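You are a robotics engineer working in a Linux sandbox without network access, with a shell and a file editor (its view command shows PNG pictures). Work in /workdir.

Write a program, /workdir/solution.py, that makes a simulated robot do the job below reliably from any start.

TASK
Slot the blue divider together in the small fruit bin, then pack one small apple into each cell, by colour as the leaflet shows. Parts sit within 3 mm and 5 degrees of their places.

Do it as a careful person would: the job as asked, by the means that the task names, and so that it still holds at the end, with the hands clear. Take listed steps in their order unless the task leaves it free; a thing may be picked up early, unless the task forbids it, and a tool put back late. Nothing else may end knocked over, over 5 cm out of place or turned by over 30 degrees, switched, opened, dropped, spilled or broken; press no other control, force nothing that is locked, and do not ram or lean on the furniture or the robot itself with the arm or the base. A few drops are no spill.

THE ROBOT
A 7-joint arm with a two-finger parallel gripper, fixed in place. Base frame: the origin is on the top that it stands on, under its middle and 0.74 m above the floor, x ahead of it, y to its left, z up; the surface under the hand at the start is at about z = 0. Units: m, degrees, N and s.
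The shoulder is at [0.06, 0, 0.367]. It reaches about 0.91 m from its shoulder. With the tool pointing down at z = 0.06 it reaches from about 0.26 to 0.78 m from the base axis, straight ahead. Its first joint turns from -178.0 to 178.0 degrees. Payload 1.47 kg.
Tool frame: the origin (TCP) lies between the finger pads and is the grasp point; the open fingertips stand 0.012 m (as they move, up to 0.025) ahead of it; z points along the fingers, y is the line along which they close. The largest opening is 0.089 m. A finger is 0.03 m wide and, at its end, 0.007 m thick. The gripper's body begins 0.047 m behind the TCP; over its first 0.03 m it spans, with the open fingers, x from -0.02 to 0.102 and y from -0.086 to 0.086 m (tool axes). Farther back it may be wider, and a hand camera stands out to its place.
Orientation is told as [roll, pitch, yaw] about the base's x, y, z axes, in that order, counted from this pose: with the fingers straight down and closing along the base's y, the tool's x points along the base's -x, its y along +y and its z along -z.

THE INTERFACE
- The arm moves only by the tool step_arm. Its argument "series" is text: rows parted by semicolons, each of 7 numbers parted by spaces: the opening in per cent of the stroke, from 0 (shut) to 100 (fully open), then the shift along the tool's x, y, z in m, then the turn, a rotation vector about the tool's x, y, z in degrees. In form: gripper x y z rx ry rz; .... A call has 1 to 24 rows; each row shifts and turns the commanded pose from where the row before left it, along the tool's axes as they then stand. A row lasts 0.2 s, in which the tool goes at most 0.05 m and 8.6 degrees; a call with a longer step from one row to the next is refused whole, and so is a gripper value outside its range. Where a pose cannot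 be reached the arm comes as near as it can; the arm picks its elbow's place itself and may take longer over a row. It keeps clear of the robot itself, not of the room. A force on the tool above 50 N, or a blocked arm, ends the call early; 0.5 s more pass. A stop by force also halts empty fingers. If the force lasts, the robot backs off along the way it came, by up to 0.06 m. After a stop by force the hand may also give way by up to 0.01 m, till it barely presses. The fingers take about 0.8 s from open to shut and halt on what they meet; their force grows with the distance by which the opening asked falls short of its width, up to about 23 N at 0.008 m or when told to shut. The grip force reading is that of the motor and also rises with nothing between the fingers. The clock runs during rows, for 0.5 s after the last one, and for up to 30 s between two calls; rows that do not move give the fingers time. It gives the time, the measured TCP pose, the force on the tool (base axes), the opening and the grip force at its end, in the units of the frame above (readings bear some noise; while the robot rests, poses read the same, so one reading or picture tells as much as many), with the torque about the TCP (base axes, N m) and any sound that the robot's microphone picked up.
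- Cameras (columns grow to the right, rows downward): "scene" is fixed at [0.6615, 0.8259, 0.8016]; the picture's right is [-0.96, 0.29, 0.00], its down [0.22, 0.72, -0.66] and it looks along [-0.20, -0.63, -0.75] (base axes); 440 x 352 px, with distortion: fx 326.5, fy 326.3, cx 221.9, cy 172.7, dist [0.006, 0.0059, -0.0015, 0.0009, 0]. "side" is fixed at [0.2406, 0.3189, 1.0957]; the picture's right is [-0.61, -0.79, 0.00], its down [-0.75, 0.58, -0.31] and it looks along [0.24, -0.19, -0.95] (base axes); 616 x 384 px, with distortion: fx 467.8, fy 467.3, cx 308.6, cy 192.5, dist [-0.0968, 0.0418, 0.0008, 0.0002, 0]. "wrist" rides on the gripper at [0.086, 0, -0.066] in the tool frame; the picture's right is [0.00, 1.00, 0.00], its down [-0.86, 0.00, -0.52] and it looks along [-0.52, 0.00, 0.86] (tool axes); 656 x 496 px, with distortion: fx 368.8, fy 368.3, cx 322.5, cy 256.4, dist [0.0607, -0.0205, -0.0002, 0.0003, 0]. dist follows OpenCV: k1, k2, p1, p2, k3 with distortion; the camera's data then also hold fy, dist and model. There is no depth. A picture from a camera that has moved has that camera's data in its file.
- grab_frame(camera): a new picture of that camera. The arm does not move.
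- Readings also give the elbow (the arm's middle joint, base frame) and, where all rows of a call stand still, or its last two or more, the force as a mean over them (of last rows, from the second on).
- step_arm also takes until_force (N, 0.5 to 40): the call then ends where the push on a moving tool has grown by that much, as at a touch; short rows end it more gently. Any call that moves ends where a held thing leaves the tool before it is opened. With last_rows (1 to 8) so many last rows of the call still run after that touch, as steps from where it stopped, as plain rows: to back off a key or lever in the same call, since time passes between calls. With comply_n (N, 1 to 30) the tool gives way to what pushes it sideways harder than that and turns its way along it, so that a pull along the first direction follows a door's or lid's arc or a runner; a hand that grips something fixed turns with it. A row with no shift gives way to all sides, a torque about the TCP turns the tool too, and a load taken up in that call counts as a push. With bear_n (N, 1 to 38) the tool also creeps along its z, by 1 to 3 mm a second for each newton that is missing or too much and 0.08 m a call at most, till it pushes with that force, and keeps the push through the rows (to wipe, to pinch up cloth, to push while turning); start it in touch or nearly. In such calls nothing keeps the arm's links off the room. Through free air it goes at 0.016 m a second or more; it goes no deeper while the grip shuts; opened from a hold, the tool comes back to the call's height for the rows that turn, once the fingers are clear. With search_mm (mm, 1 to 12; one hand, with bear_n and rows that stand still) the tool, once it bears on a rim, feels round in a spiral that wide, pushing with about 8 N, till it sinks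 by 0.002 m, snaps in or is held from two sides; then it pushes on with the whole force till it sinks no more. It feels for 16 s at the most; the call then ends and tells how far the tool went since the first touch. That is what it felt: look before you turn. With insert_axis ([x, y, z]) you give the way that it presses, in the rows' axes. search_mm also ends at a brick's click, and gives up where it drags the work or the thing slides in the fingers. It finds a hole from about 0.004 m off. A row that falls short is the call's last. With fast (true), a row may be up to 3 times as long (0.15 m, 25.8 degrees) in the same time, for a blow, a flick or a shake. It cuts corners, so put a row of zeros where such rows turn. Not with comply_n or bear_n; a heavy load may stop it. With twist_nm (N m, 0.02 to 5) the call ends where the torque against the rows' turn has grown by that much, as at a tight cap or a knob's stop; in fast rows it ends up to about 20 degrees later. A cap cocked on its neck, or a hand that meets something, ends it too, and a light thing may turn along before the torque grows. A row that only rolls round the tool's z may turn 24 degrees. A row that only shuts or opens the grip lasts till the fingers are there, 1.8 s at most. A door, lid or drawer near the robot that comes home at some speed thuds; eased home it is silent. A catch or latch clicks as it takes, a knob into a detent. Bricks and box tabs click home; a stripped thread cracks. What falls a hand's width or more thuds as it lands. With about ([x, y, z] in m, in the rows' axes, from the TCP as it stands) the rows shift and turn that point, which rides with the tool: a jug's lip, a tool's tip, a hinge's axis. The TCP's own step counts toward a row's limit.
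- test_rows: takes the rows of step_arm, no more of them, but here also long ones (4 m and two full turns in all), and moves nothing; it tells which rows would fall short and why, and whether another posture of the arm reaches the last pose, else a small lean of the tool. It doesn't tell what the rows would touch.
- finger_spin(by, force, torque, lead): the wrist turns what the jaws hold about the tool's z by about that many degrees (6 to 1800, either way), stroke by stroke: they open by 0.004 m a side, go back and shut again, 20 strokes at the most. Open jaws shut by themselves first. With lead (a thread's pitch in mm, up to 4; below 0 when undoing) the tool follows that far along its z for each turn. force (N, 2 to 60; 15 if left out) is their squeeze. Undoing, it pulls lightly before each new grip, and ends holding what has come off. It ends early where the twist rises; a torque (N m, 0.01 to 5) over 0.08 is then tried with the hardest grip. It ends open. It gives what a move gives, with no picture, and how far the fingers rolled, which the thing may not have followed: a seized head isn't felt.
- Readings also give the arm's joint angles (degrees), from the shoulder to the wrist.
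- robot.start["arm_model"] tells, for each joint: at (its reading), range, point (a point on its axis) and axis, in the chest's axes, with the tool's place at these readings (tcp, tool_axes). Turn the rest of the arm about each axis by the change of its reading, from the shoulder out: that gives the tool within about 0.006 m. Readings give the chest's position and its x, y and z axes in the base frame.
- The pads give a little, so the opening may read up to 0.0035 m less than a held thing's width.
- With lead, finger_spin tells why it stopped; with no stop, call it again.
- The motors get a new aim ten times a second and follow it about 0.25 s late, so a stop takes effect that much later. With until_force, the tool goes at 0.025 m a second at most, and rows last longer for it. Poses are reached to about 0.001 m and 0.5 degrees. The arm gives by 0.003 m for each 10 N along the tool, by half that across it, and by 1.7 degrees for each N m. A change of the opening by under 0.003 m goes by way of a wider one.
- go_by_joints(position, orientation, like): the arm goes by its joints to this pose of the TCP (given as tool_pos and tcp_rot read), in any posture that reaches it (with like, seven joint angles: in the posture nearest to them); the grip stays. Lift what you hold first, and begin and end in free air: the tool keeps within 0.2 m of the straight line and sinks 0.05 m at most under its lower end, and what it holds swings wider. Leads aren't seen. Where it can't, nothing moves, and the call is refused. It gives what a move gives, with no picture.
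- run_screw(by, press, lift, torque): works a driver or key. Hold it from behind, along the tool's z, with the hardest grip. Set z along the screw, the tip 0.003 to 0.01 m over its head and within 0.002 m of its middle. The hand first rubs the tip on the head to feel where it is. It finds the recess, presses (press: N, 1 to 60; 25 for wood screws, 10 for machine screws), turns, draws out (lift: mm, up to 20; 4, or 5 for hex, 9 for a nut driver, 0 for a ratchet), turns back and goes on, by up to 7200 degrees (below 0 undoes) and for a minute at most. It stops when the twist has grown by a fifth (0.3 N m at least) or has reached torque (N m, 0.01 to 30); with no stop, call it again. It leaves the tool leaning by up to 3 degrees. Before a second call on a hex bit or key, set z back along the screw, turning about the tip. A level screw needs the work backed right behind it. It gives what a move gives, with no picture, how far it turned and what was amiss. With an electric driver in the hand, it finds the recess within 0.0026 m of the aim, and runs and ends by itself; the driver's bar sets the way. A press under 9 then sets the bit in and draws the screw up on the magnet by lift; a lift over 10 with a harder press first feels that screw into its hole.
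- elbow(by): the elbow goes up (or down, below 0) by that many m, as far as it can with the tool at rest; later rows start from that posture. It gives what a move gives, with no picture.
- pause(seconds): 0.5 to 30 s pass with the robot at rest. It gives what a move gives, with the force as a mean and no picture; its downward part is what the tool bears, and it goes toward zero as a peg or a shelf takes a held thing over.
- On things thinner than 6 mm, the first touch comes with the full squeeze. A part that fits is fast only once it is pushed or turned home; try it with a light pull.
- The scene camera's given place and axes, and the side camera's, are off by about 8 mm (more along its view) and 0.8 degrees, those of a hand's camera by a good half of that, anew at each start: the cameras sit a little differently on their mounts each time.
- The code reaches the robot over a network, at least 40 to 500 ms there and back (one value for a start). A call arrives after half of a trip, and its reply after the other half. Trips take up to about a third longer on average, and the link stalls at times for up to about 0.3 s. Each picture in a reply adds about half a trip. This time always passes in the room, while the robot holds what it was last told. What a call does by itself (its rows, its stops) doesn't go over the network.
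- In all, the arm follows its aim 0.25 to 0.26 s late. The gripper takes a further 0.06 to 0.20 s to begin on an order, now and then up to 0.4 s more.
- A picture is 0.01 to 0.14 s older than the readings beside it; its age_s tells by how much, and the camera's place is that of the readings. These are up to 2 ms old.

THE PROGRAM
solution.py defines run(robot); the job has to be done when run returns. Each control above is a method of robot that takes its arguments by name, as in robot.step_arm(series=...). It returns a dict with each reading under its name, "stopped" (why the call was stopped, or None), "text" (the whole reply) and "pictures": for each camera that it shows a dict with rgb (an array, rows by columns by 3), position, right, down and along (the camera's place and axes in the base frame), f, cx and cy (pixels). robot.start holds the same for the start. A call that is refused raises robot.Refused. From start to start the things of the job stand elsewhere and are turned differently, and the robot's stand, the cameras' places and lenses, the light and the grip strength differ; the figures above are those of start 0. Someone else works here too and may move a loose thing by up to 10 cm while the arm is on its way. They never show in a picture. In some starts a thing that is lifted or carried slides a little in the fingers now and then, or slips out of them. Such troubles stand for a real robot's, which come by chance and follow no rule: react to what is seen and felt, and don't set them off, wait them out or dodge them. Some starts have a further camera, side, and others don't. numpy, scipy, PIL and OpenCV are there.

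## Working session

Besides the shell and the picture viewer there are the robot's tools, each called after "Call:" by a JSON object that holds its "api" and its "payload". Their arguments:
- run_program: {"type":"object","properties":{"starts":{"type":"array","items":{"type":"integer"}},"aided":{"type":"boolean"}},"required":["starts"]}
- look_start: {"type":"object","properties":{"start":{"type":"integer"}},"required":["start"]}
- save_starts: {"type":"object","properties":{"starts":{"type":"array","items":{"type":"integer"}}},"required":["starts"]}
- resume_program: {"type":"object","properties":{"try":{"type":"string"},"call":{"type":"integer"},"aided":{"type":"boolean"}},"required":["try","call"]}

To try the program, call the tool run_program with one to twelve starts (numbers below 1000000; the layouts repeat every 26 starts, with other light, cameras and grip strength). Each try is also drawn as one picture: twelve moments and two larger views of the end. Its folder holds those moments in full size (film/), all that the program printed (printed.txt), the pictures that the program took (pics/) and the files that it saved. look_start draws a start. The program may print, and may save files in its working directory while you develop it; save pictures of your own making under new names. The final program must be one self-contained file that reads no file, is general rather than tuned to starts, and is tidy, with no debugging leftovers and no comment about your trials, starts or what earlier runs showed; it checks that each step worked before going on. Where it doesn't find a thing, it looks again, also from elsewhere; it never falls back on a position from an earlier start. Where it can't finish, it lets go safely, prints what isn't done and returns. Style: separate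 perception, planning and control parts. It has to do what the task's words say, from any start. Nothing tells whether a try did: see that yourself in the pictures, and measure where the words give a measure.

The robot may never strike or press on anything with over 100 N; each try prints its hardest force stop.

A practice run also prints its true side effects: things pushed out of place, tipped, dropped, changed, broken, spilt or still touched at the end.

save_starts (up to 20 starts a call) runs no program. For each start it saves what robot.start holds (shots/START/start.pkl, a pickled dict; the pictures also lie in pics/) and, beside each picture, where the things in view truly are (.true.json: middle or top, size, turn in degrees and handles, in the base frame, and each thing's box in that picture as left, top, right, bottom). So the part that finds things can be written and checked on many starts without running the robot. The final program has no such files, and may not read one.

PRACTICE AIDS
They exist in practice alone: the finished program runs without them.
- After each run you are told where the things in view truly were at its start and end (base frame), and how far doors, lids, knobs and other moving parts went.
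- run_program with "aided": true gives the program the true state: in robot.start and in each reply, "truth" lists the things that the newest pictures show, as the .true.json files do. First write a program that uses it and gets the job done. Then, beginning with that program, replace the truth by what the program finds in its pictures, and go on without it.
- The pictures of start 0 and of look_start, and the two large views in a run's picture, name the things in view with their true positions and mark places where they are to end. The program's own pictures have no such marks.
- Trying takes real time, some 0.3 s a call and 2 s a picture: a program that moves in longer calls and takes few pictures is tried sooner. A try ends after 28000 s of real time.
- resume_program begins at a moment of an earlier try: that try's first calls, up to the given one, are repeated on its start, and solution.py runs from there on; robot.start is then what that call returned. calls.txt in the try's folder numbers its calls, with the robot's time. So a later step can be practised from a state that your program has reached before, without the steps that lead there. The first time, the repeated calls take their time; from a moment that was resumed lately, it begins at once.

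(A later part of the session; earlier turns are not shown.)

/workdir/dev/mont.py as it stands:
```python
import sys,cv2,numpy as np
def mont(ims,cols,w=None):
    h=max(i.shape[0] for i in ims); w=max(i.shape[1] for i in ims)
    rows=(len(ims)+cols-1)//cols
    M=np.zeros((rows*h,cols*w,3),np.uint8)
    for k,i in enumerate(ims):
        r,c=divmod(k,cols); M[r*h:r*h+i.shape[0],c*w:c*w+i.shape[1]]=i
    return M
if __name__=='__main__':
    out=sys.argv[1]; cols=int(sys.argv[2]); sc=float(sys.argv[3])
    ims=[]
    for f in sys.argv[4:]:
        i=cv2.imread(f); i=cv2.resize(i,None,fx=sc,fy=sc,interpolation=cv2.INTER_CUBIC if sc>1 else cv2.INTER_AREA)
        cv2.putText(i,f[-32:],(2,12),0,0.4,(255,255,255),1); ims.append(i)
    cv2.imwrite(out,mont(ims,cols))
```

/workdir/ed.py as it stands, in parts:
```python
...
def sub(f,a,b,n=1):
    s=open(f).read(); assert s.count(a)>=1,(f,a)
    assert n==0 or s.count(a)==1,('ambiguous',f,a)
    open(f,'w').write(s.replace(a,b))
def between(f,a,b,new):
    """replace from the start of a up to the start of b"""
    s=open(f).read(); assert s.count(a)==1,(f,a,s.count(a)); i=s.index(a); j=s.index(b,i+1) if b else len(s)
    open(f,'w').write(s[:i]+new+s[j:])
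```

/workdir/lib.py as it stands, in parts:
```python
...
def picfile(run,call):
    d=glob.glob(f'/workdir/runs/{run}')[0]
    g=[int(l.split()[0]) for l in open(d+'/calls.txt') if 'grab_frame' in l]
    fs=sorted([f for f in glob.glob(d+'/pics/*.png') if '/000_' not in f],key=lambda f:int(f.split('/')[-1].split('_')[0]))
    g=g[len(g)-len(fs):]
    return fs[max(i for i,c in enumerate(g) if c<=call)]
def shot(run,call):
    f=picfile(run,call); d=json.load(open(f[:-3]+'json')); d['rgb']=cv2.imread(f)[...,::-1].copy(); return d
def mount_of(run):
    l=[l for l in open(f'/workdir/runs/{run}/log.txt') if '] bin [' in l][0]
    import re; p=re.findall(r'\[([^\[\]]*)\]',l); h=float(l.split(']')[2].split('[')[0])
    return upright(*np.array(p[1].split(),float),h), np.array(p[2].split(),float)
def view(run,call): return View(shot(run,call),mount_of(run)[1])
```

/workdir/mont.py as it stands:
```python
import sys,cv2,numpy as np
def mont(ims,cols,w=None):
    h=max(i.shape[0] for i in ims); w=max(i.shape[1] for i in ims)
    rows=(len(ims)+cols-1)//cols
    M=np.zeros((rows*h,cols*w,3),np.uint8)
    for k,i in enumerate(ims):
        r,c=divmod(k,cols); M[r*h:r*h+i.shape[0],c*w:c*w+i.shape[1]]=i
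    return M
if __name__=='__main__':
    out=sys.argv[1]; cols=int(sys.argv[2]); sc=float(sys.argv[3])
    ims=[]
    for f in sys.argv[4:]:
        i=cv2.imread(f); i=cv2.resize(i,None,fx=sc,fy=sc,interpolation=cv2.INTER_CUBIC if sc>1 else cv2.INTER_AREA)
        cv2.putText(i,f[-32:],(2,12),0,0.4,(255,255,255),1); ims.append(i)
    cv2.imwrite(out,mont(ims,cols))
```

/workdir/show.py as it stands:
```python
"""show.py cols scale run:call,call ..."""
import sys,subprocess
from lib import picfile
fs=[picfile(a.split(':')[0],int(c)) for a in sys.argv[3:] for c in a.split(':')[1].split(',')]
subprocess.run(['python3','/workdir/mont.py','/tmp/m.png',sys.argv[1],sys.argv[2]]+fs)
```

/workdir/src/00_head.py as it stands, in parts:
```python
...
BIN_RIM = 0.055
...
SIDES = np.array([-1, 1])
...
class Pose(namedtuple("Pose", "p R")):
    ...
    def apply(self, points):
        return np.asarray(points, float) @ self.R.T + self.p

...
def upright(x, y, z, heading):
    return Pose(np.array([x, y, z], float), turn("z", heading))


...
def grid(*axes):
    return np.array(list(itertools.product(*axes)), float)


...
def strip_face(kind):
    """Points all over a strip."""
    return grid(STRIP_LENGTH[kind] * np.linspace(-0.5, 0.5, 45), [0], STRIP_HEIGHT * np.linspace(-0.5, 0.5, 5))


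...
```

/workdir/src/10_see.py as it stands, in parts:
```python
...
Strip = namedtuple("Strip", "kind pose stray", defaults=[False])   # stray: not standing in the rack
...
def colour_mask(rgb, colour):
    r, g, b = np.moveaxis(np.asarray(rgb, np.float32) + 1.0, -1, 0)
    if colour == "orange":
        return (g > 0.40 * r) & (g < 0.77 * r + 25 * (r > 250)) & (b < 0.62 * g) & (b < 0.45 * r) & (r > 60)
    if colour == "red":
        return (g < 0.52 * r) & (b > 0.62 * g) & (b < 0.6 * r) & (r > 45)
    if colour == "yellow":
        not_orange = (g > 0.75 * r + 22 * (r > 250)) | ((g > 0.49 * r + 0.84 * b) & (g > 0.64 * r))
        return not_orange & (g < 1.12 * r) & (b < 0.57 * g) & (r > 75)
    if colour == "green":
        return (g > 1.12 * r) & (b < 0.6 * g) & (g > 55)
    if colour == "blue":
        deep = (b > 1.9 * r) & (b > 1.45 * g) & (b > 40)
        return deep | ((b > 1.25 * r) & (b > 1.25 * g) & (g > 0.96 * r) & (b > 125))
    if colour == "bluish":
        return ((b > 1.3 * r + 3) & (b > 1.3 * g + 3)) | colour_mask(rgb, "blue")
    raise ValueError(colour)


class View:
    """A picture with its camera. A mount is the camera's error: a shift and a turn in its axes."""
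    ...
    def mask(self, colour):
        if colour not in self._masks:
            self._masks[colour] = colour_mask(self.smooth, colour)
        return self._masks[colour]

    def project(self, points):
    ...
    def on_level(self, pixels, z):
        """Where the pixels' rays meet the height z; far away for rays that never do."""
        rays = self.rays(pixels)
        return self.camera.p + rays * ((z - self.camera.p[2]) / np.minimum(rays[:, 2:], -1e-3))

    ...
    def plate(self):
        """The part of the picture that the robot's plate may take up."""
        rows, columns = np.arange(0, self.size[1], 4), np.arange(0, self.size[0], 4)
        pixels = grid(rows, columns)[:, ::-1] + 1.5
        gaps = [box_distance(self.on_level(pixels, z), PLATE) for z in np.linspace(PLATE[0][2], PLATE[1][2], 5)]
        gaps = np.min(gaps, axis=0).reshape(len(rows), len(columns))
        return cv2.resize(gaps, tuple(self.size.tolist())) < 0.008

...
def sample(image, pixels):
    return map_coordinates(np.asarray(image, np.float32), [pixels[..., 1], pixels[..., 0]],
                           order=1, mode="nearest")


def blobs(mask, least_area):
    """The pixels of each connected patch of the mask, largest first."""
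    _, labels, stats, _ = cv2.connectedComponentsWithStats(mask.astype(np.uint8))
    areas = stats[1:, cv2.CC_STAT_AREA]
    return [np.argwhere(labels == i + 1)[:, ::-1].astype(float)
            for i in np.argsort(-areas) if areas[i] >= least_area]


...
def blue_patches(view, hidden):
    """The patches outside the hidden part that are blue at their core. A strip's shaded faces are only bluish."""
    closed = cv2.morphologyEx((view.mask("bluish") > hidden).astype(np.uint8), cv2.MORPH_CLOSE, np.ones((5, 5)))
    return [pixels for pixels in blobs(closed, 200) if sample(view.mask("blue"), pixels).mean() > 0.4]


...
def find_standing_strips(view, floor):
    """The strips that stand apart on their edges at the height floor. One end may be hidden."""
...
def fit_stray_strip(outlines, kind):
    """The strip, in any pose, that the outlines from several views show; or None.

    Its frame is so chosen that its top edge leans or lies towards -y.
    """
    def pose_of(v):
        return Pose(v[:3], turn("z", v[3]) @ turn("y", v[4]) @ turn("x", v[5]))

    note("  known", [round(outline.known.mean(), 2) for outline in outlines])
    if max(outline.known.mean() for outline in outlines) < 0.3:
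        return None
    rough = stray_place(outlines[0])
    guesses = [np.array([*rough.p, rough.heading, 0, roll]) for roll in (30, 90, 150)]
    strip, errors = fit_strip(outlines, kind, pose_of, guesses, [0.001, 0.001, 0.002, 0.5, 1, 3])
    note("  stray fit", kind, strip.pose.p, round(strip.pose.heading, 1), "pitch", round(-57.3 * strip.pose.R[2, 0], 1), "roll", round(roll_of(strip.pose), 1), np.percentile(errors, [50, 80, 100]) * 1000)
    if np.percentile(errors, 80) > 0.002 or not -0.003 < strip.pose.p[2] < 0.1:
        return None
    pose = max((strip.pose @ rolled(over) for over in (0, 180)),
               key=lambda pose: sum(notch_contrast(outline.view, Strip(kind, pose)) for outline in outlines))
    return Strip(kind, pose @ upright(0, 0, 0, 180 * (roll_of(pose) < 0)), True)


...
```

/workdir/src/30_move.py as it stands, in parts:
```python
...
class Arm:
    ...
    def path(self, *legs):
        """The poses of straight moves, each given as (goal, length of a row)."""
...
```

View /tmp/m.png

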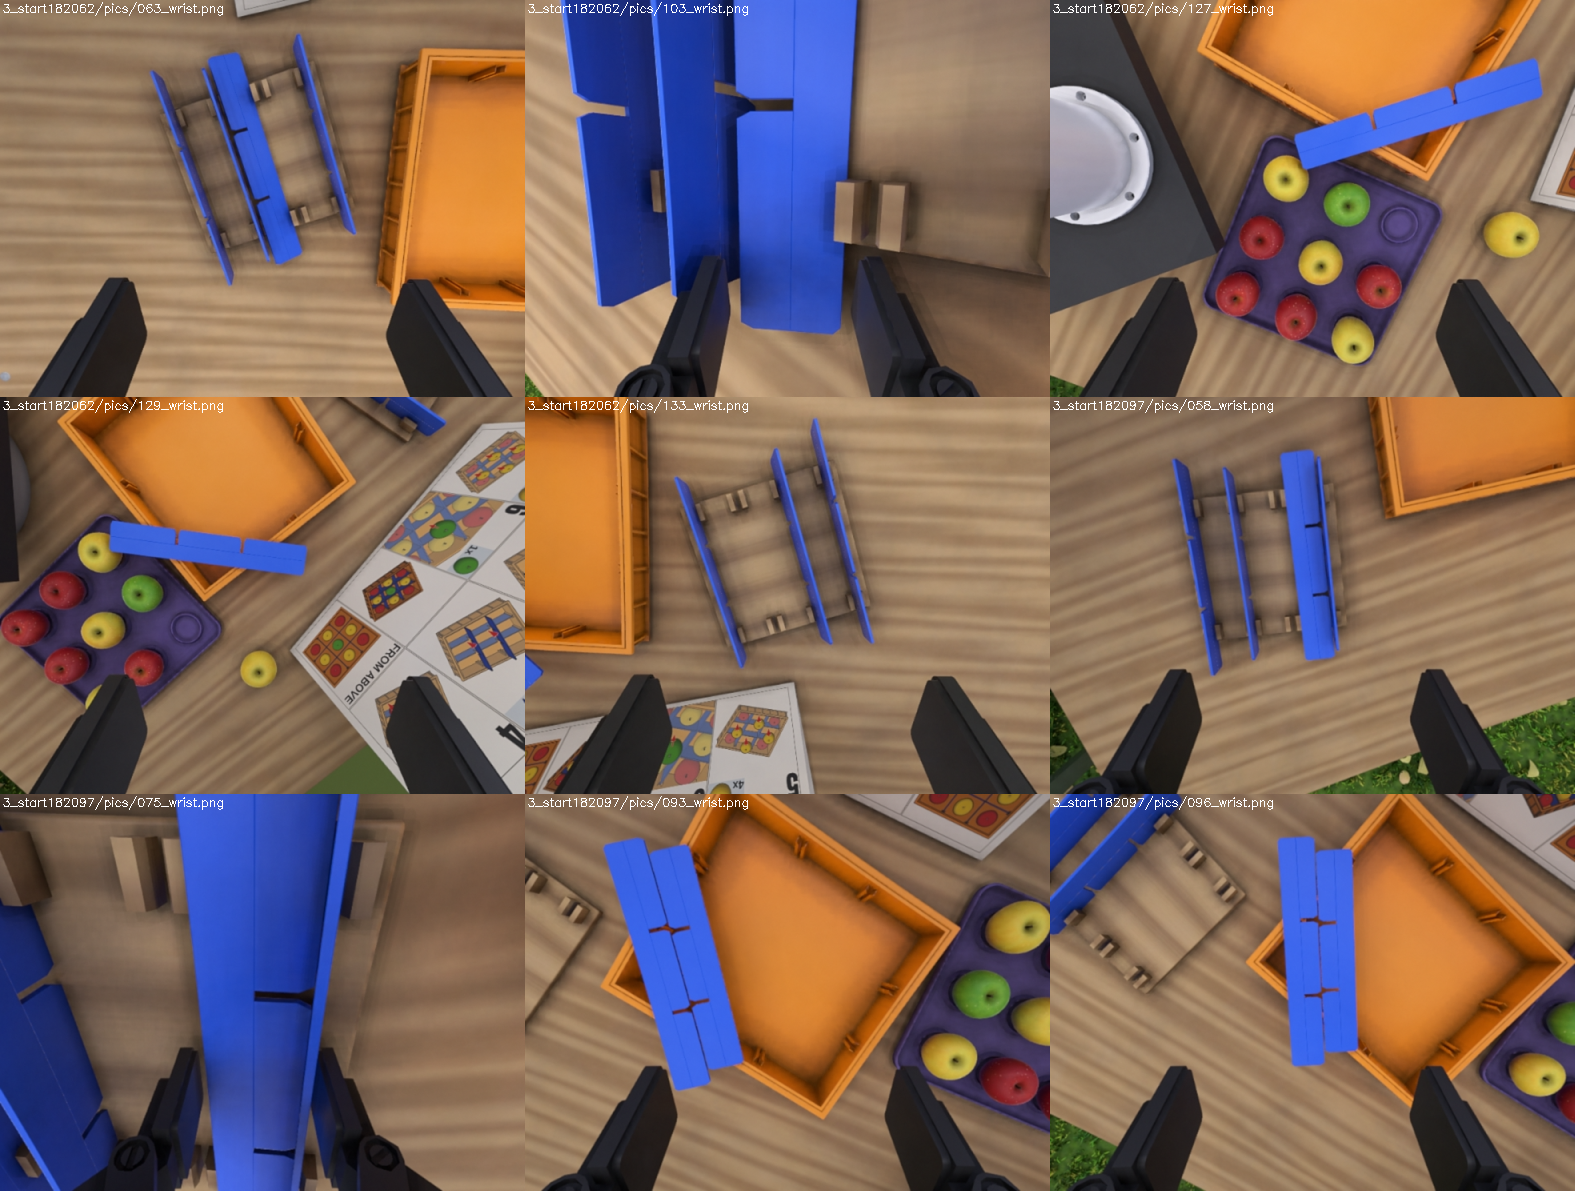

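```bash
cd /workdir && cat > /tmp/d1.py <<'E'
import sys; sys.path.insert(0,'/workdir')
from lib import *
run='043_start182062'
B,_=mount_of(run)
known=[Strip('short',upright(0.5738,0.1554,0.0306,151.7)),Strip('long',upright(0.6504,0.2985,0.0306,151.7)),Strip('short',upright(0.6266,0.2529,0.0306,151.7))]
ims=[]
for c in (102,104):
    v=view(run,c)
    covered=v.plate.astype(np.uint8)
    for strip in known:
        slab = strip.pose.apply(strip_face(strip.kind)[:, None] * 1.03 + grid([0], 0.006 * SIDES, [0]))
        cv2.fillConvexPoly(covered, cv2.convexHull(np.round(v.project(slab.reshape(-1,3))).astype(np.int32)), 1)
    ps=blue_patches(v,covered)
    print(c,[(len(p),v.on_level(p.mean(0),BIN_RIM/2)[0]) for p in ps], covered.mean())
    m=v.mask('bluish')
    for p in blobs(cv2.morphologyEx(m.astype(np.uint8), cv2.MORPH_CLOSE, np.ones((5, 5))),200): print('  blob',len(p),sample(v.mask('blue'),p).mean())
    im=v.rgb.astype(np.uint8).copy(); im[m]=(255,255,255); im[v.mask('blue')]=(0,255,255); ims.append(im)
cv2.imwrite('/tmp/a.png',np.hstack(ims)[...,::-1])
E
python3 /tmp/d1.py; python3 show.py 3 0.6 043_start182137:54,59,62; python3 - <<'E'
import cv2,numpy as np
a=cv2.imread('/tmp/a.png');m=cv2.imread('/tmp/m.png')
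a=cv2.resize(a,(m.shape[1],int(a.shape[0]*m.shape[1]/a.shape[1])))
cv2.imwrite('/tmp/m.png',np.vstack([a,m]))
E
```

```text
102 [] 0.19142469020456335
  blob 40918 0.35991496
104 [(682, array([ 0.8015, -0.1907,  0.0275])), (648, array([ 0.6721, -0.039 ,  0.0275])), (502, array([0.7076, 0.0033, 0.0275])), (482, array([ 0.7827, -0.1657,  0.0275]))] 0.029476666994492525
  blob 26446 0.34595025
  blob 2022 0.93026704
  blob 682 0.7653959
  blob 648 0.97376543
  blob 502 0.9800797
  blob 482 0.79253113
```

View /tmp/m.png

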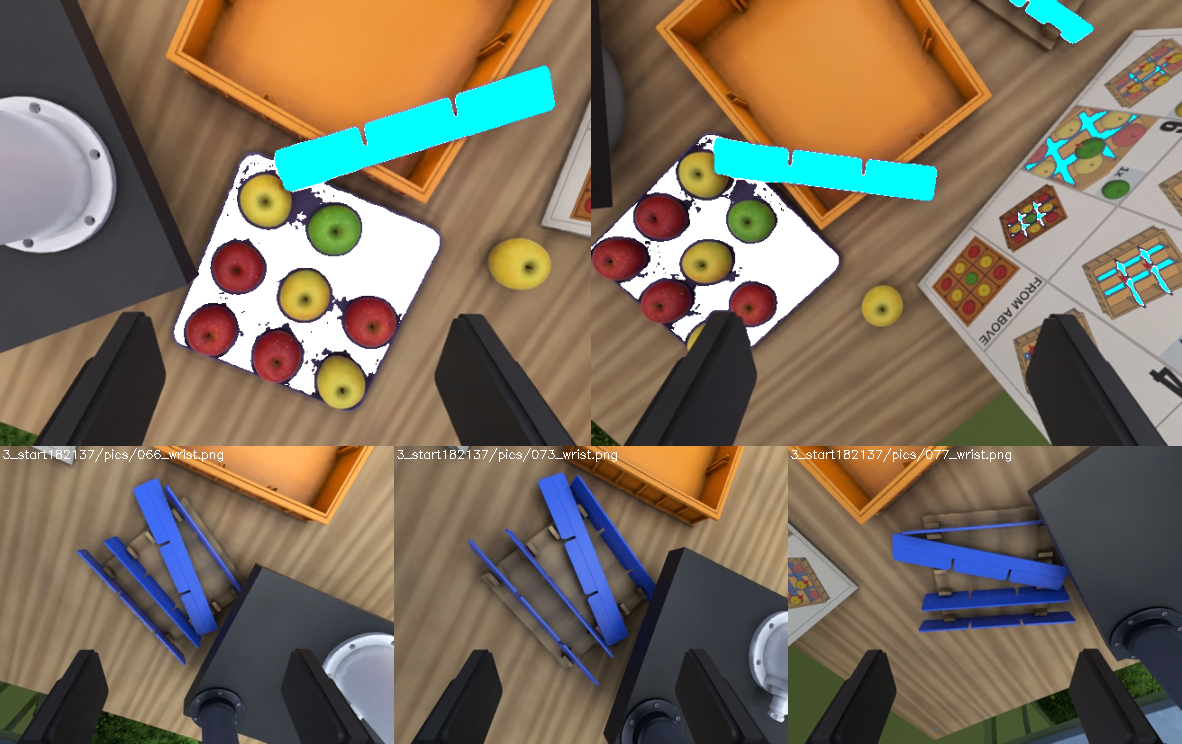

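```bash
cd /workdir && cat > /tmp/d2.py <<'E'
import sys,re,os; sys.path.insert(0,'/workdir')
from lib import *
rows=[]
for d in sorted(glob.glob('/workdir/runs/03[4-9]*')+glob.glob('/workdir/runs/043*')):
    if not os.path.exists(d+'/log.txt'): continue
    run=os.path.basename(d); L=open(d+'/log.txt').read().split('\n')
    try: mount_of(run)
    except Exception: continue
    sl=[l for l in L if '] strips [(' in l][:1]; al=[l for l in L if re.search(r'\] apple (red|yellow|green)',l)][:1]
    out=run
    for l in sl:
        c=int(l[1:].split()[0]); v=view(run,c)
        S=find_standing_strips(v,0.01)
        px=np.vstack([v.project(s.pose.apply(grid(np.linspace(-.1,.1,40),[0],np.linspace(-.012,.012,5)))) for s in S])
        col=np.stack([sample(v.smooth[...,k],px) for k in range(3)],1)+1
        only=(sample(v.mask('bluish'),px)>.5)&(sample(v.mask('blue'),px)<.5)
        out+=' strip only-bluish %.2f'%only.mean()
        if only.sum()>10: q=col[only]; out+=' rgb %s r/g %s b/r %s'%(np.median(q,0).round(),np.percentile(q[:,0]/q[:,1],[50,95]).round(2),np.percentile(q[:,2]/q[:,0],[5,50]).round(2))
    for l in al:
        c=int(l[1:].split()[0]); v=view(run,c)
        r,g,b=np.moveaxis(v.smooth+1,-1,0); m=(b>1.1*g)&(b>r*0.95)&(r>g)&~v.mask('blue')
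        bl=blobs(m,3000)
        if bl:
            q=v.smooth[bl[0][:,1].astype(int),bl[0][:,0].astype(int)]+1
            out+='  | tray bluish %.2f rgb %s r/g %s b/r %s'%(sample(v.mask('bluish'),bl[0]).mean(),np.median(q,0).round(),np.percentile(q[:,0]/q[:,1],[2,50]).round(2),np.percentile(q[:,2]/q[:,0],[50,98]).round(2))
    print(out)
E
python3 /tmp/d2.py 2>&1 | cut -c1-200 | awk 'NR%1==0' | head -70
```

```text
035_start78000 strip only-bluish 0.04 rgb [ 66.  63. 118.] r/g [1.05 1.11] b/r [1.53 1.79]  | tray bluish 0.13 rgb [61. 48. 79.] r/g [1.05 1.26] b/r [1.31 1.46]
035_start78963 strip only-bluish 0.03 rgb [ 60.  56. 108.] r/g [1.05 1.11] b/r [1.42 1.82]
035_start79926 strip only-bluish 0.03 rgb [48. 46. 86.] r/g [1.04 1.09] b/r [1.53 1.75]  | tray bluish 0.61 rgb [55. 44. 74.] r/g [1.18 1.23] b/r [1.37 1.5 ]
035_start80889 strip only-bluish 0.01 rgb [ 64.  62. 115.] r/g [1.05 1.07] b/r [1.37 1.8 ]  | tray bluish 0.71 rgb [60. 50. 82.] r/g [1.15 1.2 ] b/r [1.38 1.51]
035_start81852 strip only-bluish 0.01  | tray bluish 0.90 rgb [55. 46. 80.] r/g [1.02 1.18] b/r [1.47 1.61]
035_start82815 strip only-bluish 0.05 rgb [ 69.  66. 122.] r/g [1.05 1.08] b/r [1.48 1.79]  | tray bluish 0.11 rgb [ 77.  62. 100.] r/g [1.2  1.25] b/r [1.31 1.38]
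035_start83778 strip only-bluish 0.01  | tray bluish 0.91 rgb [68. 59. 96.] r/g [1.12 1.16] b/r [1.44 1.55]
035_start84741 strip only-bluish 0.01  | tray bluish 0.93 rgb [ 71.  62. 103.] r/g [1.1  1.14] b/r [1.46 1.58]
036_start85704 strip only-bluish 0.08 rgb [52. 49. 92.] r/g [1.06 1.1 ] b/r [1.61 1.78]  | tray bluish 0.01 rgb [53. 41. 65.] r/g [1.22 1.3 ] b/r [1.23 1.38]
036_start86667 strip only-bluish 0.01  | tray bluish 0.65 rgb [55. 46. 75.] r/g [1.14 1.21] b/r [1.37 1.53]
036_start87630 strip only-bluish 0.01  | tray bluish 0.88 rgb [69. 57. 96.] r/g [1.16 1.21] b/r [1.4  1.54]
036_start88593 strip only-bluish 0.07 rgb [49. 47. 86.] r/g [1.06 1.17] b/r [1.4  1.74]  | tray bluish 0.18 rgb [69. 56. 90.] r/g [1.2  1.25] b/r [1.32 1.44]
036_start90013 strip only-bluish 0.01  | tray bluish 0.92 rgb [53. 45. 76.] r/g [1.13 1.18] b/r [1.43 1.55]
036_start90287 strip only-bluish 0.01  | tray bluish 0.93 rgb [59. 51. 86.] r/g [1.13 1.17] b/r [1.48 1.59]
036_start90548 strip only-bluish 0.00  | tray bluish 0.87 rgb [64. 55. 90.] r/g [1.12 1.18] b/r [1.41 1.51]
036_start90796 strip only-bluish 0.08 rgb [ 75.  70. 130.] r/g [1.07 1.12] b/r [1.57 1.77]  | tray bluish 0.02 rgb [70. 55. 88.] r/g [1.23 1.27] b/r [1.27 1.38]
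037_start104012 strip only-bluish 0.01  | tray bluish 0.15 rgb [70. 57. 90.] r/g [1.16 1.21] b/r [1.31 1.42]
037_start104975 strip only-bluish 0.00  | tray bluish 0.93 rgb [63. 53. 91.] r/g [1.15 1.19] b/r [1.47 1.59]
037_start105938 strip only-bluish 0.04 rgb [ 62.  60. 114.] r/g [1.05 1.08] b/r [1.55 1.84]  | tray bluish 0.89 rgb [68. 56. 94.] r/g [1.17 1.21] b/r [1.4  1.52]
037_start106903 strip only-bluish 0.00  | tray bluish 0.92 rgb [70. 59. 99.] r/g [1.14 1.18] b/r [1.43 1.55]
037_start107866 strip only-bluish 0.01 rgb [ 64.  65. 117.] r/g [1.   1.05] b/r [1.32 1.83]  | tray bluish 0.83 rgb [72. 61. 99.] r/g [1.12 1.17] b/r [1.39 1.49]
037_start108829 strip only-bluish 0.05 rgb [ 62.  58. 111.] r/g [1.06 1.1 ] b/r [1.56 1.81]  | tray bluish 0.25 rgb [57. 45. 75.] r/g [1.22 1.27] b/r [1.34 1.48]
037_start109792 strip only-bluish 0.00  | tray bluish 0.90 rgb [63. 52. 91.] r/g [1.07 1.19] b/r [1.47 1.59]
037_start110755 strip only-bluish 0.04 rgb [ 66.  63. 117.] r/g [1.04 1.06] b/r [1.69 1.79]  | tray bluish 0.48 rgb [56. 46. 75.] r/g [1.18 1.23] b/r [1.35 1.52]
037_start111718 strip only-bluish 0.01  | tray bluish 0.94 rgb [ 72.  64. 109.] r/g [1.08 1.13] b/r [1.53 1.62]
037_start112681 strip only-bluish 0.02 rgb [54. 51. 98.] r/g [1.06 1.09] b/r [1.38 1.83]  | tray bluish 0.48 rgb [60. 48. 81.] r/g [1.2  1.26] b/r [1.35 1.48]
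037_start113644 strip only-bluish 0.01  | tray bluish 0.92 rgb [63. 54. 89.] r/g [1.11 1.17] b/r [1.43 1.55]
037_start114607 strip only-bluish 0.01  | tray bluish 0.95 rgb [ 67.  58. 102.] r/g [1.1  1.15] b/r [1.57 1.7 ]
039_start130003 strip only-bluish 0.05 rgb [ 57.  55. 105.] r/g [1.04 1.07] b/r [1.57 1.84]  | tray bluish 0.10 rgb [51. 41. 66.] r/g [1.2  1.25] b/r [1.31 1.46]
039_start130044 strip only-bluish 0.01  | tray bluish 0.90 rgb [69. 60. 97.] r/g [1.11 1.17] b/r [1.42 1.57]
039_start130065 strip only-bluish 0.00  | tray bluish 0.94 rgb [55. 48. 81.] r/g [1.11 1.15] b/r [1.49 1.65]
039_start130090 strip only-bluish 0.01  | tray bluish 0.86 rgb [71. 61. 99.] r/g [1.13 1.18] b/r [1.4  1.53]
043_start182013 strip only-bluish 0.00
043_start182029 strip only-bluish 0.04 rgb [ 67.  63. 120.] r/g [1.05 1.07] b/r [1.59 1.82]
043_start182062 strip only-bluish 0.04 rgb [ 63.  61. 112.] r/g [1.04 1.08] b/r [1.51 1.79]
043_start182097 strip only-bluish 0.01
043_start182106 strip only-bluish 0.01
043_start182137 strip only-bluish 0.02 rgb [ 62.  63. 112.] r/g [0.99 1.07] b/r [1.51 1.82]
```

```bash
cd /workdir && cat > /tmp/d3.py <<'E'
import sys,re,os; sys.path.insert(0,'/workdir')
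from lib import *
def new(rgb):
    r, g, b = np.moveaxis(np.asarray(rgb, np.float32) + 1.0, -1, 0)
    return ((b > r*(1.3+3*np.maximum(r/g-1,0)) + 3) & (b > 1.3 * g + 3)) | colour_mask(rgb, "blue")
res=[]
for d in sorted(glob.glob('/workdir/runs/0[2-4]*')):
    if not os.path.exists(d+'/log.txt'): continue
    run=os.path.basename(d); L=open(d+'/log.txt').read().split('\n')
    cs=sorted({int(l[1:].split()[0]) for l in L if 'stray fit' in l})[:3]
    for c in cs:
        for k in (0,2,4):
            try: f=picfile(run,c-k)
            except Exception: continue
            rgb=cv2.GaussianBlur(cv2.imread(f)[...,::-1].astype(np.float32),(0,0),.8)
            o=colour_mask(rgb,'bluish'); n=new(rgb); core=colour_mask(rgb,'blue')
            near=cv2.dilate(cv2.morphologyEx(core.astype(np.uint8),cv2.MORPH_OPEN,np.ones((3,3))),np.ones((25,25)))>0
            lost=cv2.morphologyEx((o&~n&near).astype(np.uint8),cv2.MORPH_OPEN,np.ones((3,3)))
            res.append((lost.sum(),f,o,n))
res.sort(key=lambda r:-r[0]); print(len(res),[int(r[0]) for r in res[:40]])
ims=[];seen=set()
for s,f,o,n in res:
    key=f.split('/')[3]
    if key in seen: continue
    seen.add(key); im=cv2.imread(f); im[o&~n]=(255,255,255); im[n&~colour_mask(cv2.GaussianBlur(cv2.imread(f)[...,::-1].astype(np.float32),(0,0),.8),'blue')]=(255,255,0)
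    cv2.putText(im,key,(5,20),0,.7,(0,0,255),2); ims.append(cv2.resize(im,None,fx=.6,fy=.6,interpolation=cv2.INTER_AREA))
    if len(ims)==12: break
cv2.imwrite('/tmp/m.png',np.vstack([np.hstack(ims[i:i+4]) for i in (0,4,8)]))
E
python3 /tmp/d3.py
```

```text
144 [0, 0, 0, 0, 0, 0, 0, 0, 0, 0, 0, 0, 0, 0, 0, 0, 0, 0, 0, 0, 0, 0, 0, 0, 0, 0, 0, 0, 0, 0, 0, 0, 0, 0, 0, 0, 0, 0, 0, 0]/tmp/d3.py:20: RuntimeWarning: overflow encountered in scalar negative
  res.sort(key=lambda r:-r[0]); print(len(res),[int(r[0]) for r in res[:40]])
```

View /tmp/m.png

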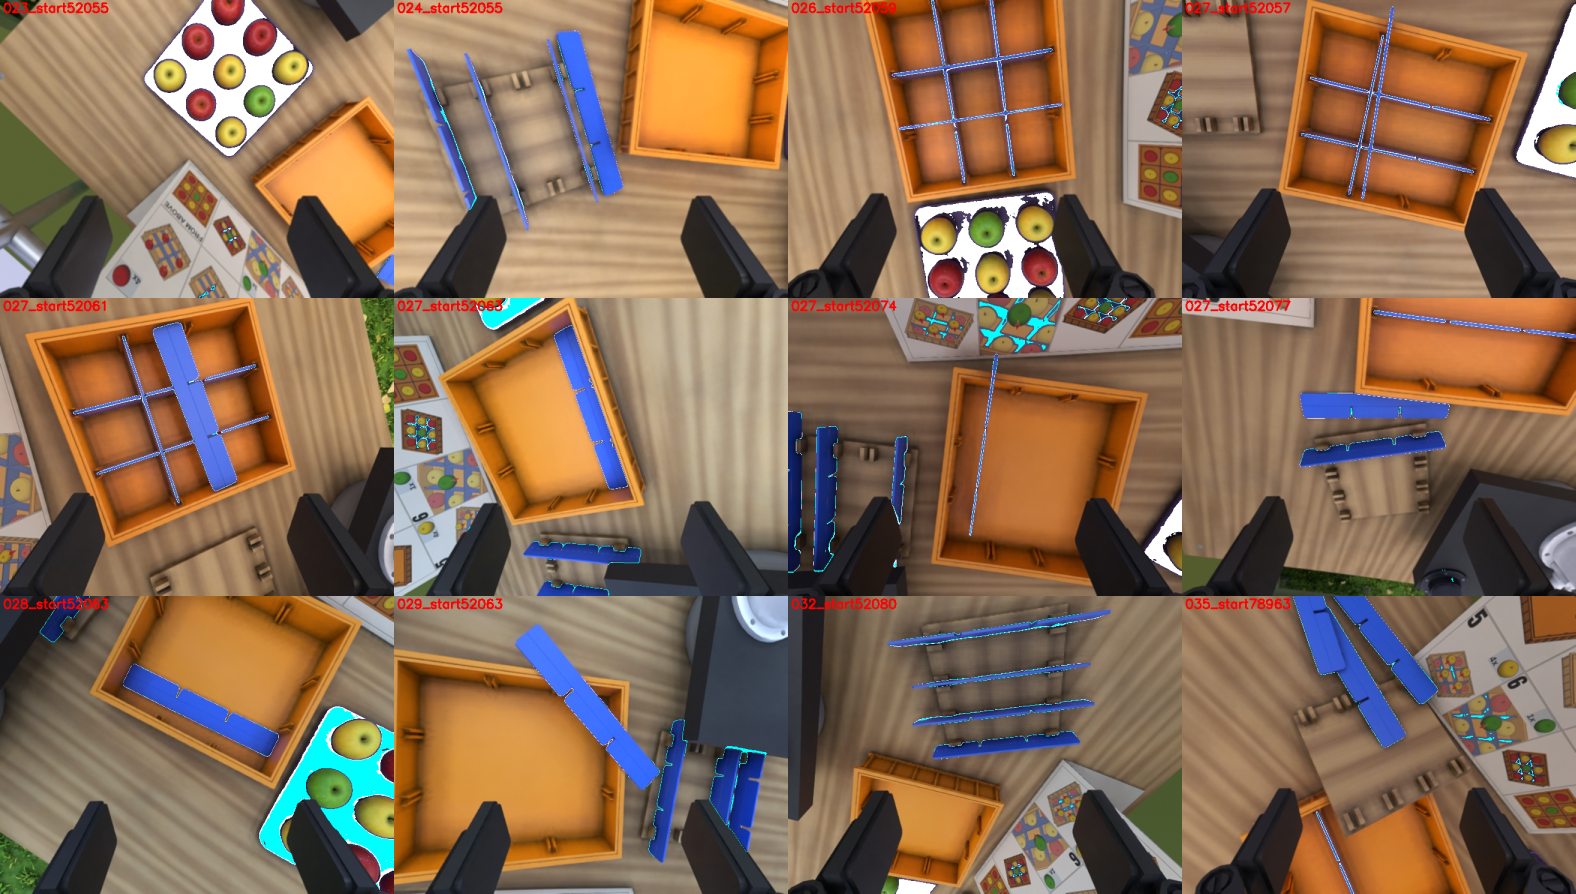

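```bash
cd /workdir && cat ed.py && cp -r src src_bak_043 && python3 - <<'E'
from ed import *
between(S,'def blue_patches(view, hidden):','def notch_contrast','''def blue_patches(view, hidden):
    """The blue patches outside the hidden part. A strip's shaded faces are only bluish; the tray is even less so."""
    core = view.mask("blue") > hidden
    if not core.any():
        return []
    blueness = np.log((view.smooth[..., 2] + 8) / (view.smooth[..., 0] + 8))
    akin = (blueness > 0.5 * np.percentile(blueness[core], 75)) | (cv2.dilate(core.astype(np.uint8), None) > 0)
    mask = ((view.mask("bluish") & akin) | core) > hidden
    closed = cv2.morphologyEx(mask.astype(np.uint8), cv2.MORPH_CLOSE, np.ones((5, 5)))
    return [pixels for pixels in blobs(closed, 200) if sample(core, pixels).mean() > 0.4]


''')
E
sed -n '/^def blue_patches/,/^def notch_contrast/p' src/10_see.py
cat > /tmp/d4.py <<'E'
import sys,re,os; sys.path.insert(0,'/workdir')
import lib
from lib import *
newf=lib.blue_patches
def oldf(view, hidden):
    closed = cv2.morphologyEx((view.mask("bluish") > hidden).astype(np.uint8), cv2.MORPH_CLOSE, np.ones((5, 5)))
    return [pixels for pixels in blobs(closed, 200) if sample(view.mask("blue"), pixels).mean() > 0.4]
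n=0;mx=0
for d in sorted(glob.glob('/workdir/runs/03[2-9]*')+glob.glob('/workdir/runs/043*')):
    if not os.path.exists(d+'/log.txt'): continue
    run=os.path.basename(d); L=open(d+'/log.txt').read().split('\n')
    try: mount_of(run)
    except Exception: continue
    cs=sorted({int(l[1:].split()[0]) for l in L if '] strips [(' in l})[:3:2]
    for c in cs:
        v=view(run,c); R=[]
        for f in (oldf,newf):
            lib.blue_patches=f; R.append(sorted(find_standing_strips(v,0.01),key=lambda s:s.pose.p[0]+.37*s.pose.p[1]))
        n+=1
        if [s.kind for s in R[0]]!=[s.kind for s in R[1]]: print(run,c,[s.kind for s in R[0]],[s.kind for s in R[1]])
        else:
            e=max([np.linalg.norm(a.pose.apply([0,0,.02])-b.pose.apply([0,0,.02])) for a,b in zip(*R)] or [0])
            if e>0.0004: print(run,c,'diff',round(e*1000,2))
print(n)
lib.blue_patches=newf
for run,cs in (('043_start182062',(102,104)),('028_start52063',(10,))):
  for c in cs:
    try: v=View(shot(run,c))
    except Exception as e: print(e); continue
    print(run,c,[(len(p),round(float(sample(v.mask('blue'),p).mean()),2)) for p in newf(v,v.plate)])
E
time python3 /tmp/d4.py
```

```text
H,S,P,M,J=['/workdir/src/%s.py'%x for x in('00_head','10_see','20_plan','30_move','40_job')]
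def sub(f,a,b,n=1):
    s=open(f).read(); assert s.count(a)>=1,(f,a)
    assert n==0 or s.count(a)==1,('ambiguous',f,a)
    open(f,'w').write(s.replace(a,b))
def between(f,a,b,new):
    """replace from the start of a up to the start of b"""
    s=open(f).read(); assert s.count(a)==1,(f,a,s.count(a)); i=s.index(a); j=s.index(b,i+1) if b else len(s)
    open(f,'w').write(s[:i]+new+s[j:])
def blue_patches(view, hidden):
    """The blue patches outside the hidden part. A strip's shaded faces are only bluish; the tray is even less so."""
    core = view.mask("blue") > hidden
    if not core.any():
        return []
    blueness = np.log((view.smooth[..., 2] + 8) / (view.smooth[..., 0] + 8))
    akin = (blueness > 0.5 * np.percentile(blueness[core], 75)) | (cv2.dilate(core.astype(np.uint8), None) > 0)
    mask = ((view.mask("bluish") & akin) | core) > hidden
    closed = cv2.morphologyEx(mask.astype(np.uint8), cv2.MORPH_CLOSE, np.ones((5, 5)))
    return [pixels for pixels in blobs(closed, 200) if sample(core, pixels).mean() > 0.4]


def notch_contrast(view, strip):
032_start52090 31 diff 0.87
036_start85704 130 diff 0.83
036_start90796 103 ['short', 'short'] ['short']
037_start109792 103 diff 1.29
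039_start130003 28 diff 0.67
83
043_start182062 102 [(15174, 0.97)]
043_start182062 104 [(9534, 0.96), (2022, 0.93), (670, 0.78), (648, 0.97), (502, 0.98), (480, 0.8)]
max() iterable argument is empty
real	1m5.493s
user	1m5.556s
sys	0m0.286s
```

```bash
cd /workdir && cat > /tmp/d5.py <<'E'
import sys,re,os; sys.path.insert(0,'/workdir')
from lib import *
def feats(v):
    r,g,b=np.moveaxis(np.log(v.smooth+8),-1,0)
    return [b-r, b-r-1.0*(r-g), b-r-2*(r-g)]
A=[];T=[]
for d in sorted(glob.glob('/workdir/runs/02[7-9]*')+glob.glob('/workdir/runs/03[2-9]*')):
    if not os.path.exists(d+'/log.txt'): continue
    run=os.path.basename(d); L=open(d+'/log.txt').read().split('\n')
    try: mount_of(run)
    except Exception: continue
    cs=sorted({int(l[1:].split()[0]) for l in L if '] strips [(' in l})[:4]
    ref=None
    for c in cs:
        try: v=view(run,c)
        except Exception: continue
        core=v.mask('blue'); F=feats(v); ref=[np.percentile(f[core],75) for f in F]
        only=cv2.morphologyEx((v.mask('bluish')&~core).astype(np.uint8),cv2.MORPH_OPEN,np.ones((2,2)))>0
        near=cv2.dilate(core.astype(np.uint8),np.ones((7,7)))>0
        far=cv2.dilate(core.astype(np.uint8),np.ones((3,3)))==0
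        m=only&near&far
        if m.sum()>150: A.append([np.median(f[m])/k for f,k in zip(F,ref)]+[m.sum()]); 
    if ref is None: continue
    for c in range(10,30,4):
        try: v=view(run,c)
        except Exception: continue
        m=v.mask('bluish')&~v.mask('blue'); bl=blobs(m,4000)
        if bl:
            p=bl[0][:,::-1].astype(int); T.append([np.percentile(f[p[:,0],p[:,1]],90)/k for f,k in zip(feats(v),ref)]); break
A=np.array(A);T=np.array(T)
print(len(A),np.percentile(A,[0,10,25,50],axis=0)); print(len(T),np.percentile(T,[50,90,100],axis=0))
E
python3 /tmp/d5.py
```

```text
125 [[  0.1803  -0.0117  -0.1805 152.    ]
 [  0.2501   0.1059   0.0081 216.    ]
 [  0.322    0.1776   0.0755 292.    ]
 [  0.4032   0.2526   0.1387 470.    ]]
29 [[0.3963 0.2076 0.0789]
 [0.4434 0.2536 0.1408]
 [0.5208 0.3668 0.2523]]
```

```bash
cd /workdir && python3 - <<'E'
from ed import *
between(S,'def blue_patches(view, hidden):','def notch_contrast','''def blue_patches(view, hidden):
    """The blue patches outside the hidden part.

    A strip's shaded parts are only bluish. So may the tray be, but that is broad and more purple.
    """
    r, g, b = np.moveaxis(view.smooth + 1, -1, 0)
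    faint = view.mask("bluish") > view.mask("blue")
    broad = cv2.dilate(cv2.erode(faint.astype(np.uint8), np.ones((11, 11))), np.ones((41, 41))) > 0
    mask = (view.mask("blue") | (faint & ~broad & (b > r * (3 * r / g - 1.8)))) > hidden
    closed = cv2.morphologyEx(mask.astype(np.uint8), cv2.MORPH_CLOSE, np.ones((5, 5)))
    return [pixels for pixels in blobs(closed, 200) if sample(view.mask("blue"), pixels).mean() > 0.4]


''')
E
sed -i "s/('028_start52063',(10,))/('028_start52063',(60,))/" /tmp/d4.py; python3 /tmp/d4.py
```

```text
035_start78000 106 diff 1.04
036_start85704 53 diff 0.97
036_start85704 130 ['short', 'short'] ['short']
036_start90796 103 ['short', 'short'] ['short']
037_start104012 36 diff 0.86
039_start130003 28 diff 0.82
83
043_start182062 102 [(14933, 0.99)]
043_start182062 104 [(9399, 0.97), (2012, 0.93), (675, 0.77), (648, 0.97), (502, 0.98), (474, 0.81)]
028_start52063 60 [(23966, 0.99), (5751, 0.95), (4710, 0.95), (3191, 0.96), (2099, 0.98), (1768, 0.79), (1148, 0.94), (366, 0.9)]
```

```bash
cd /workdir && python3 - <<'E'
from ed import *
between(S,'def blue_patches(view, hidden):','def notch_contrast','''def blue_patches(view, hidden):
    """The blue patches outside the hidden part. A strip's shaded parts are only bluish, as the tray may be."""
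    tray = cv2.erode((view.mask("purple") > view.mask("blue")).astype(np.uint8), np.ones((13, 13)))
    mask = view.mask("blue") | (view.mask("bluish") > cv2.dilate(tray, np.ones((51, 51))))
    closed = cv2.morphologyEx((mask > hidden).astype(np.uint8), cv2.MORPH_CLOSE, np.ones((5, 5)))
    return [pixels for pixels in blobs(closed, 200) if sample(view.mask("blue"), pixels).mean() > 0.4]


''')
sub(S,'''    raise ValueError(colour)''','''    if colour == "purple":
        return (b > 1.3 * g + 3) & (r > g)
    raise ValueError(colour)''')
E
python3 /tmp/d4.py
```

```text
83
043_start182062 102 [(15060, 0.98)]
043_start182062 104 [(9433, 0.97), (2022, 0.93), (682, 0.77), (648, 0.97), (502, 0.98), (482, 0.79)]
028_start52063 60 [(24169, 0.98), (5755, 0.95), (4710, 0.95), (3191, 0.96), (2099, 0.98), (1833, 0.76), (1148, 0.94), (366, 0.9)]
```

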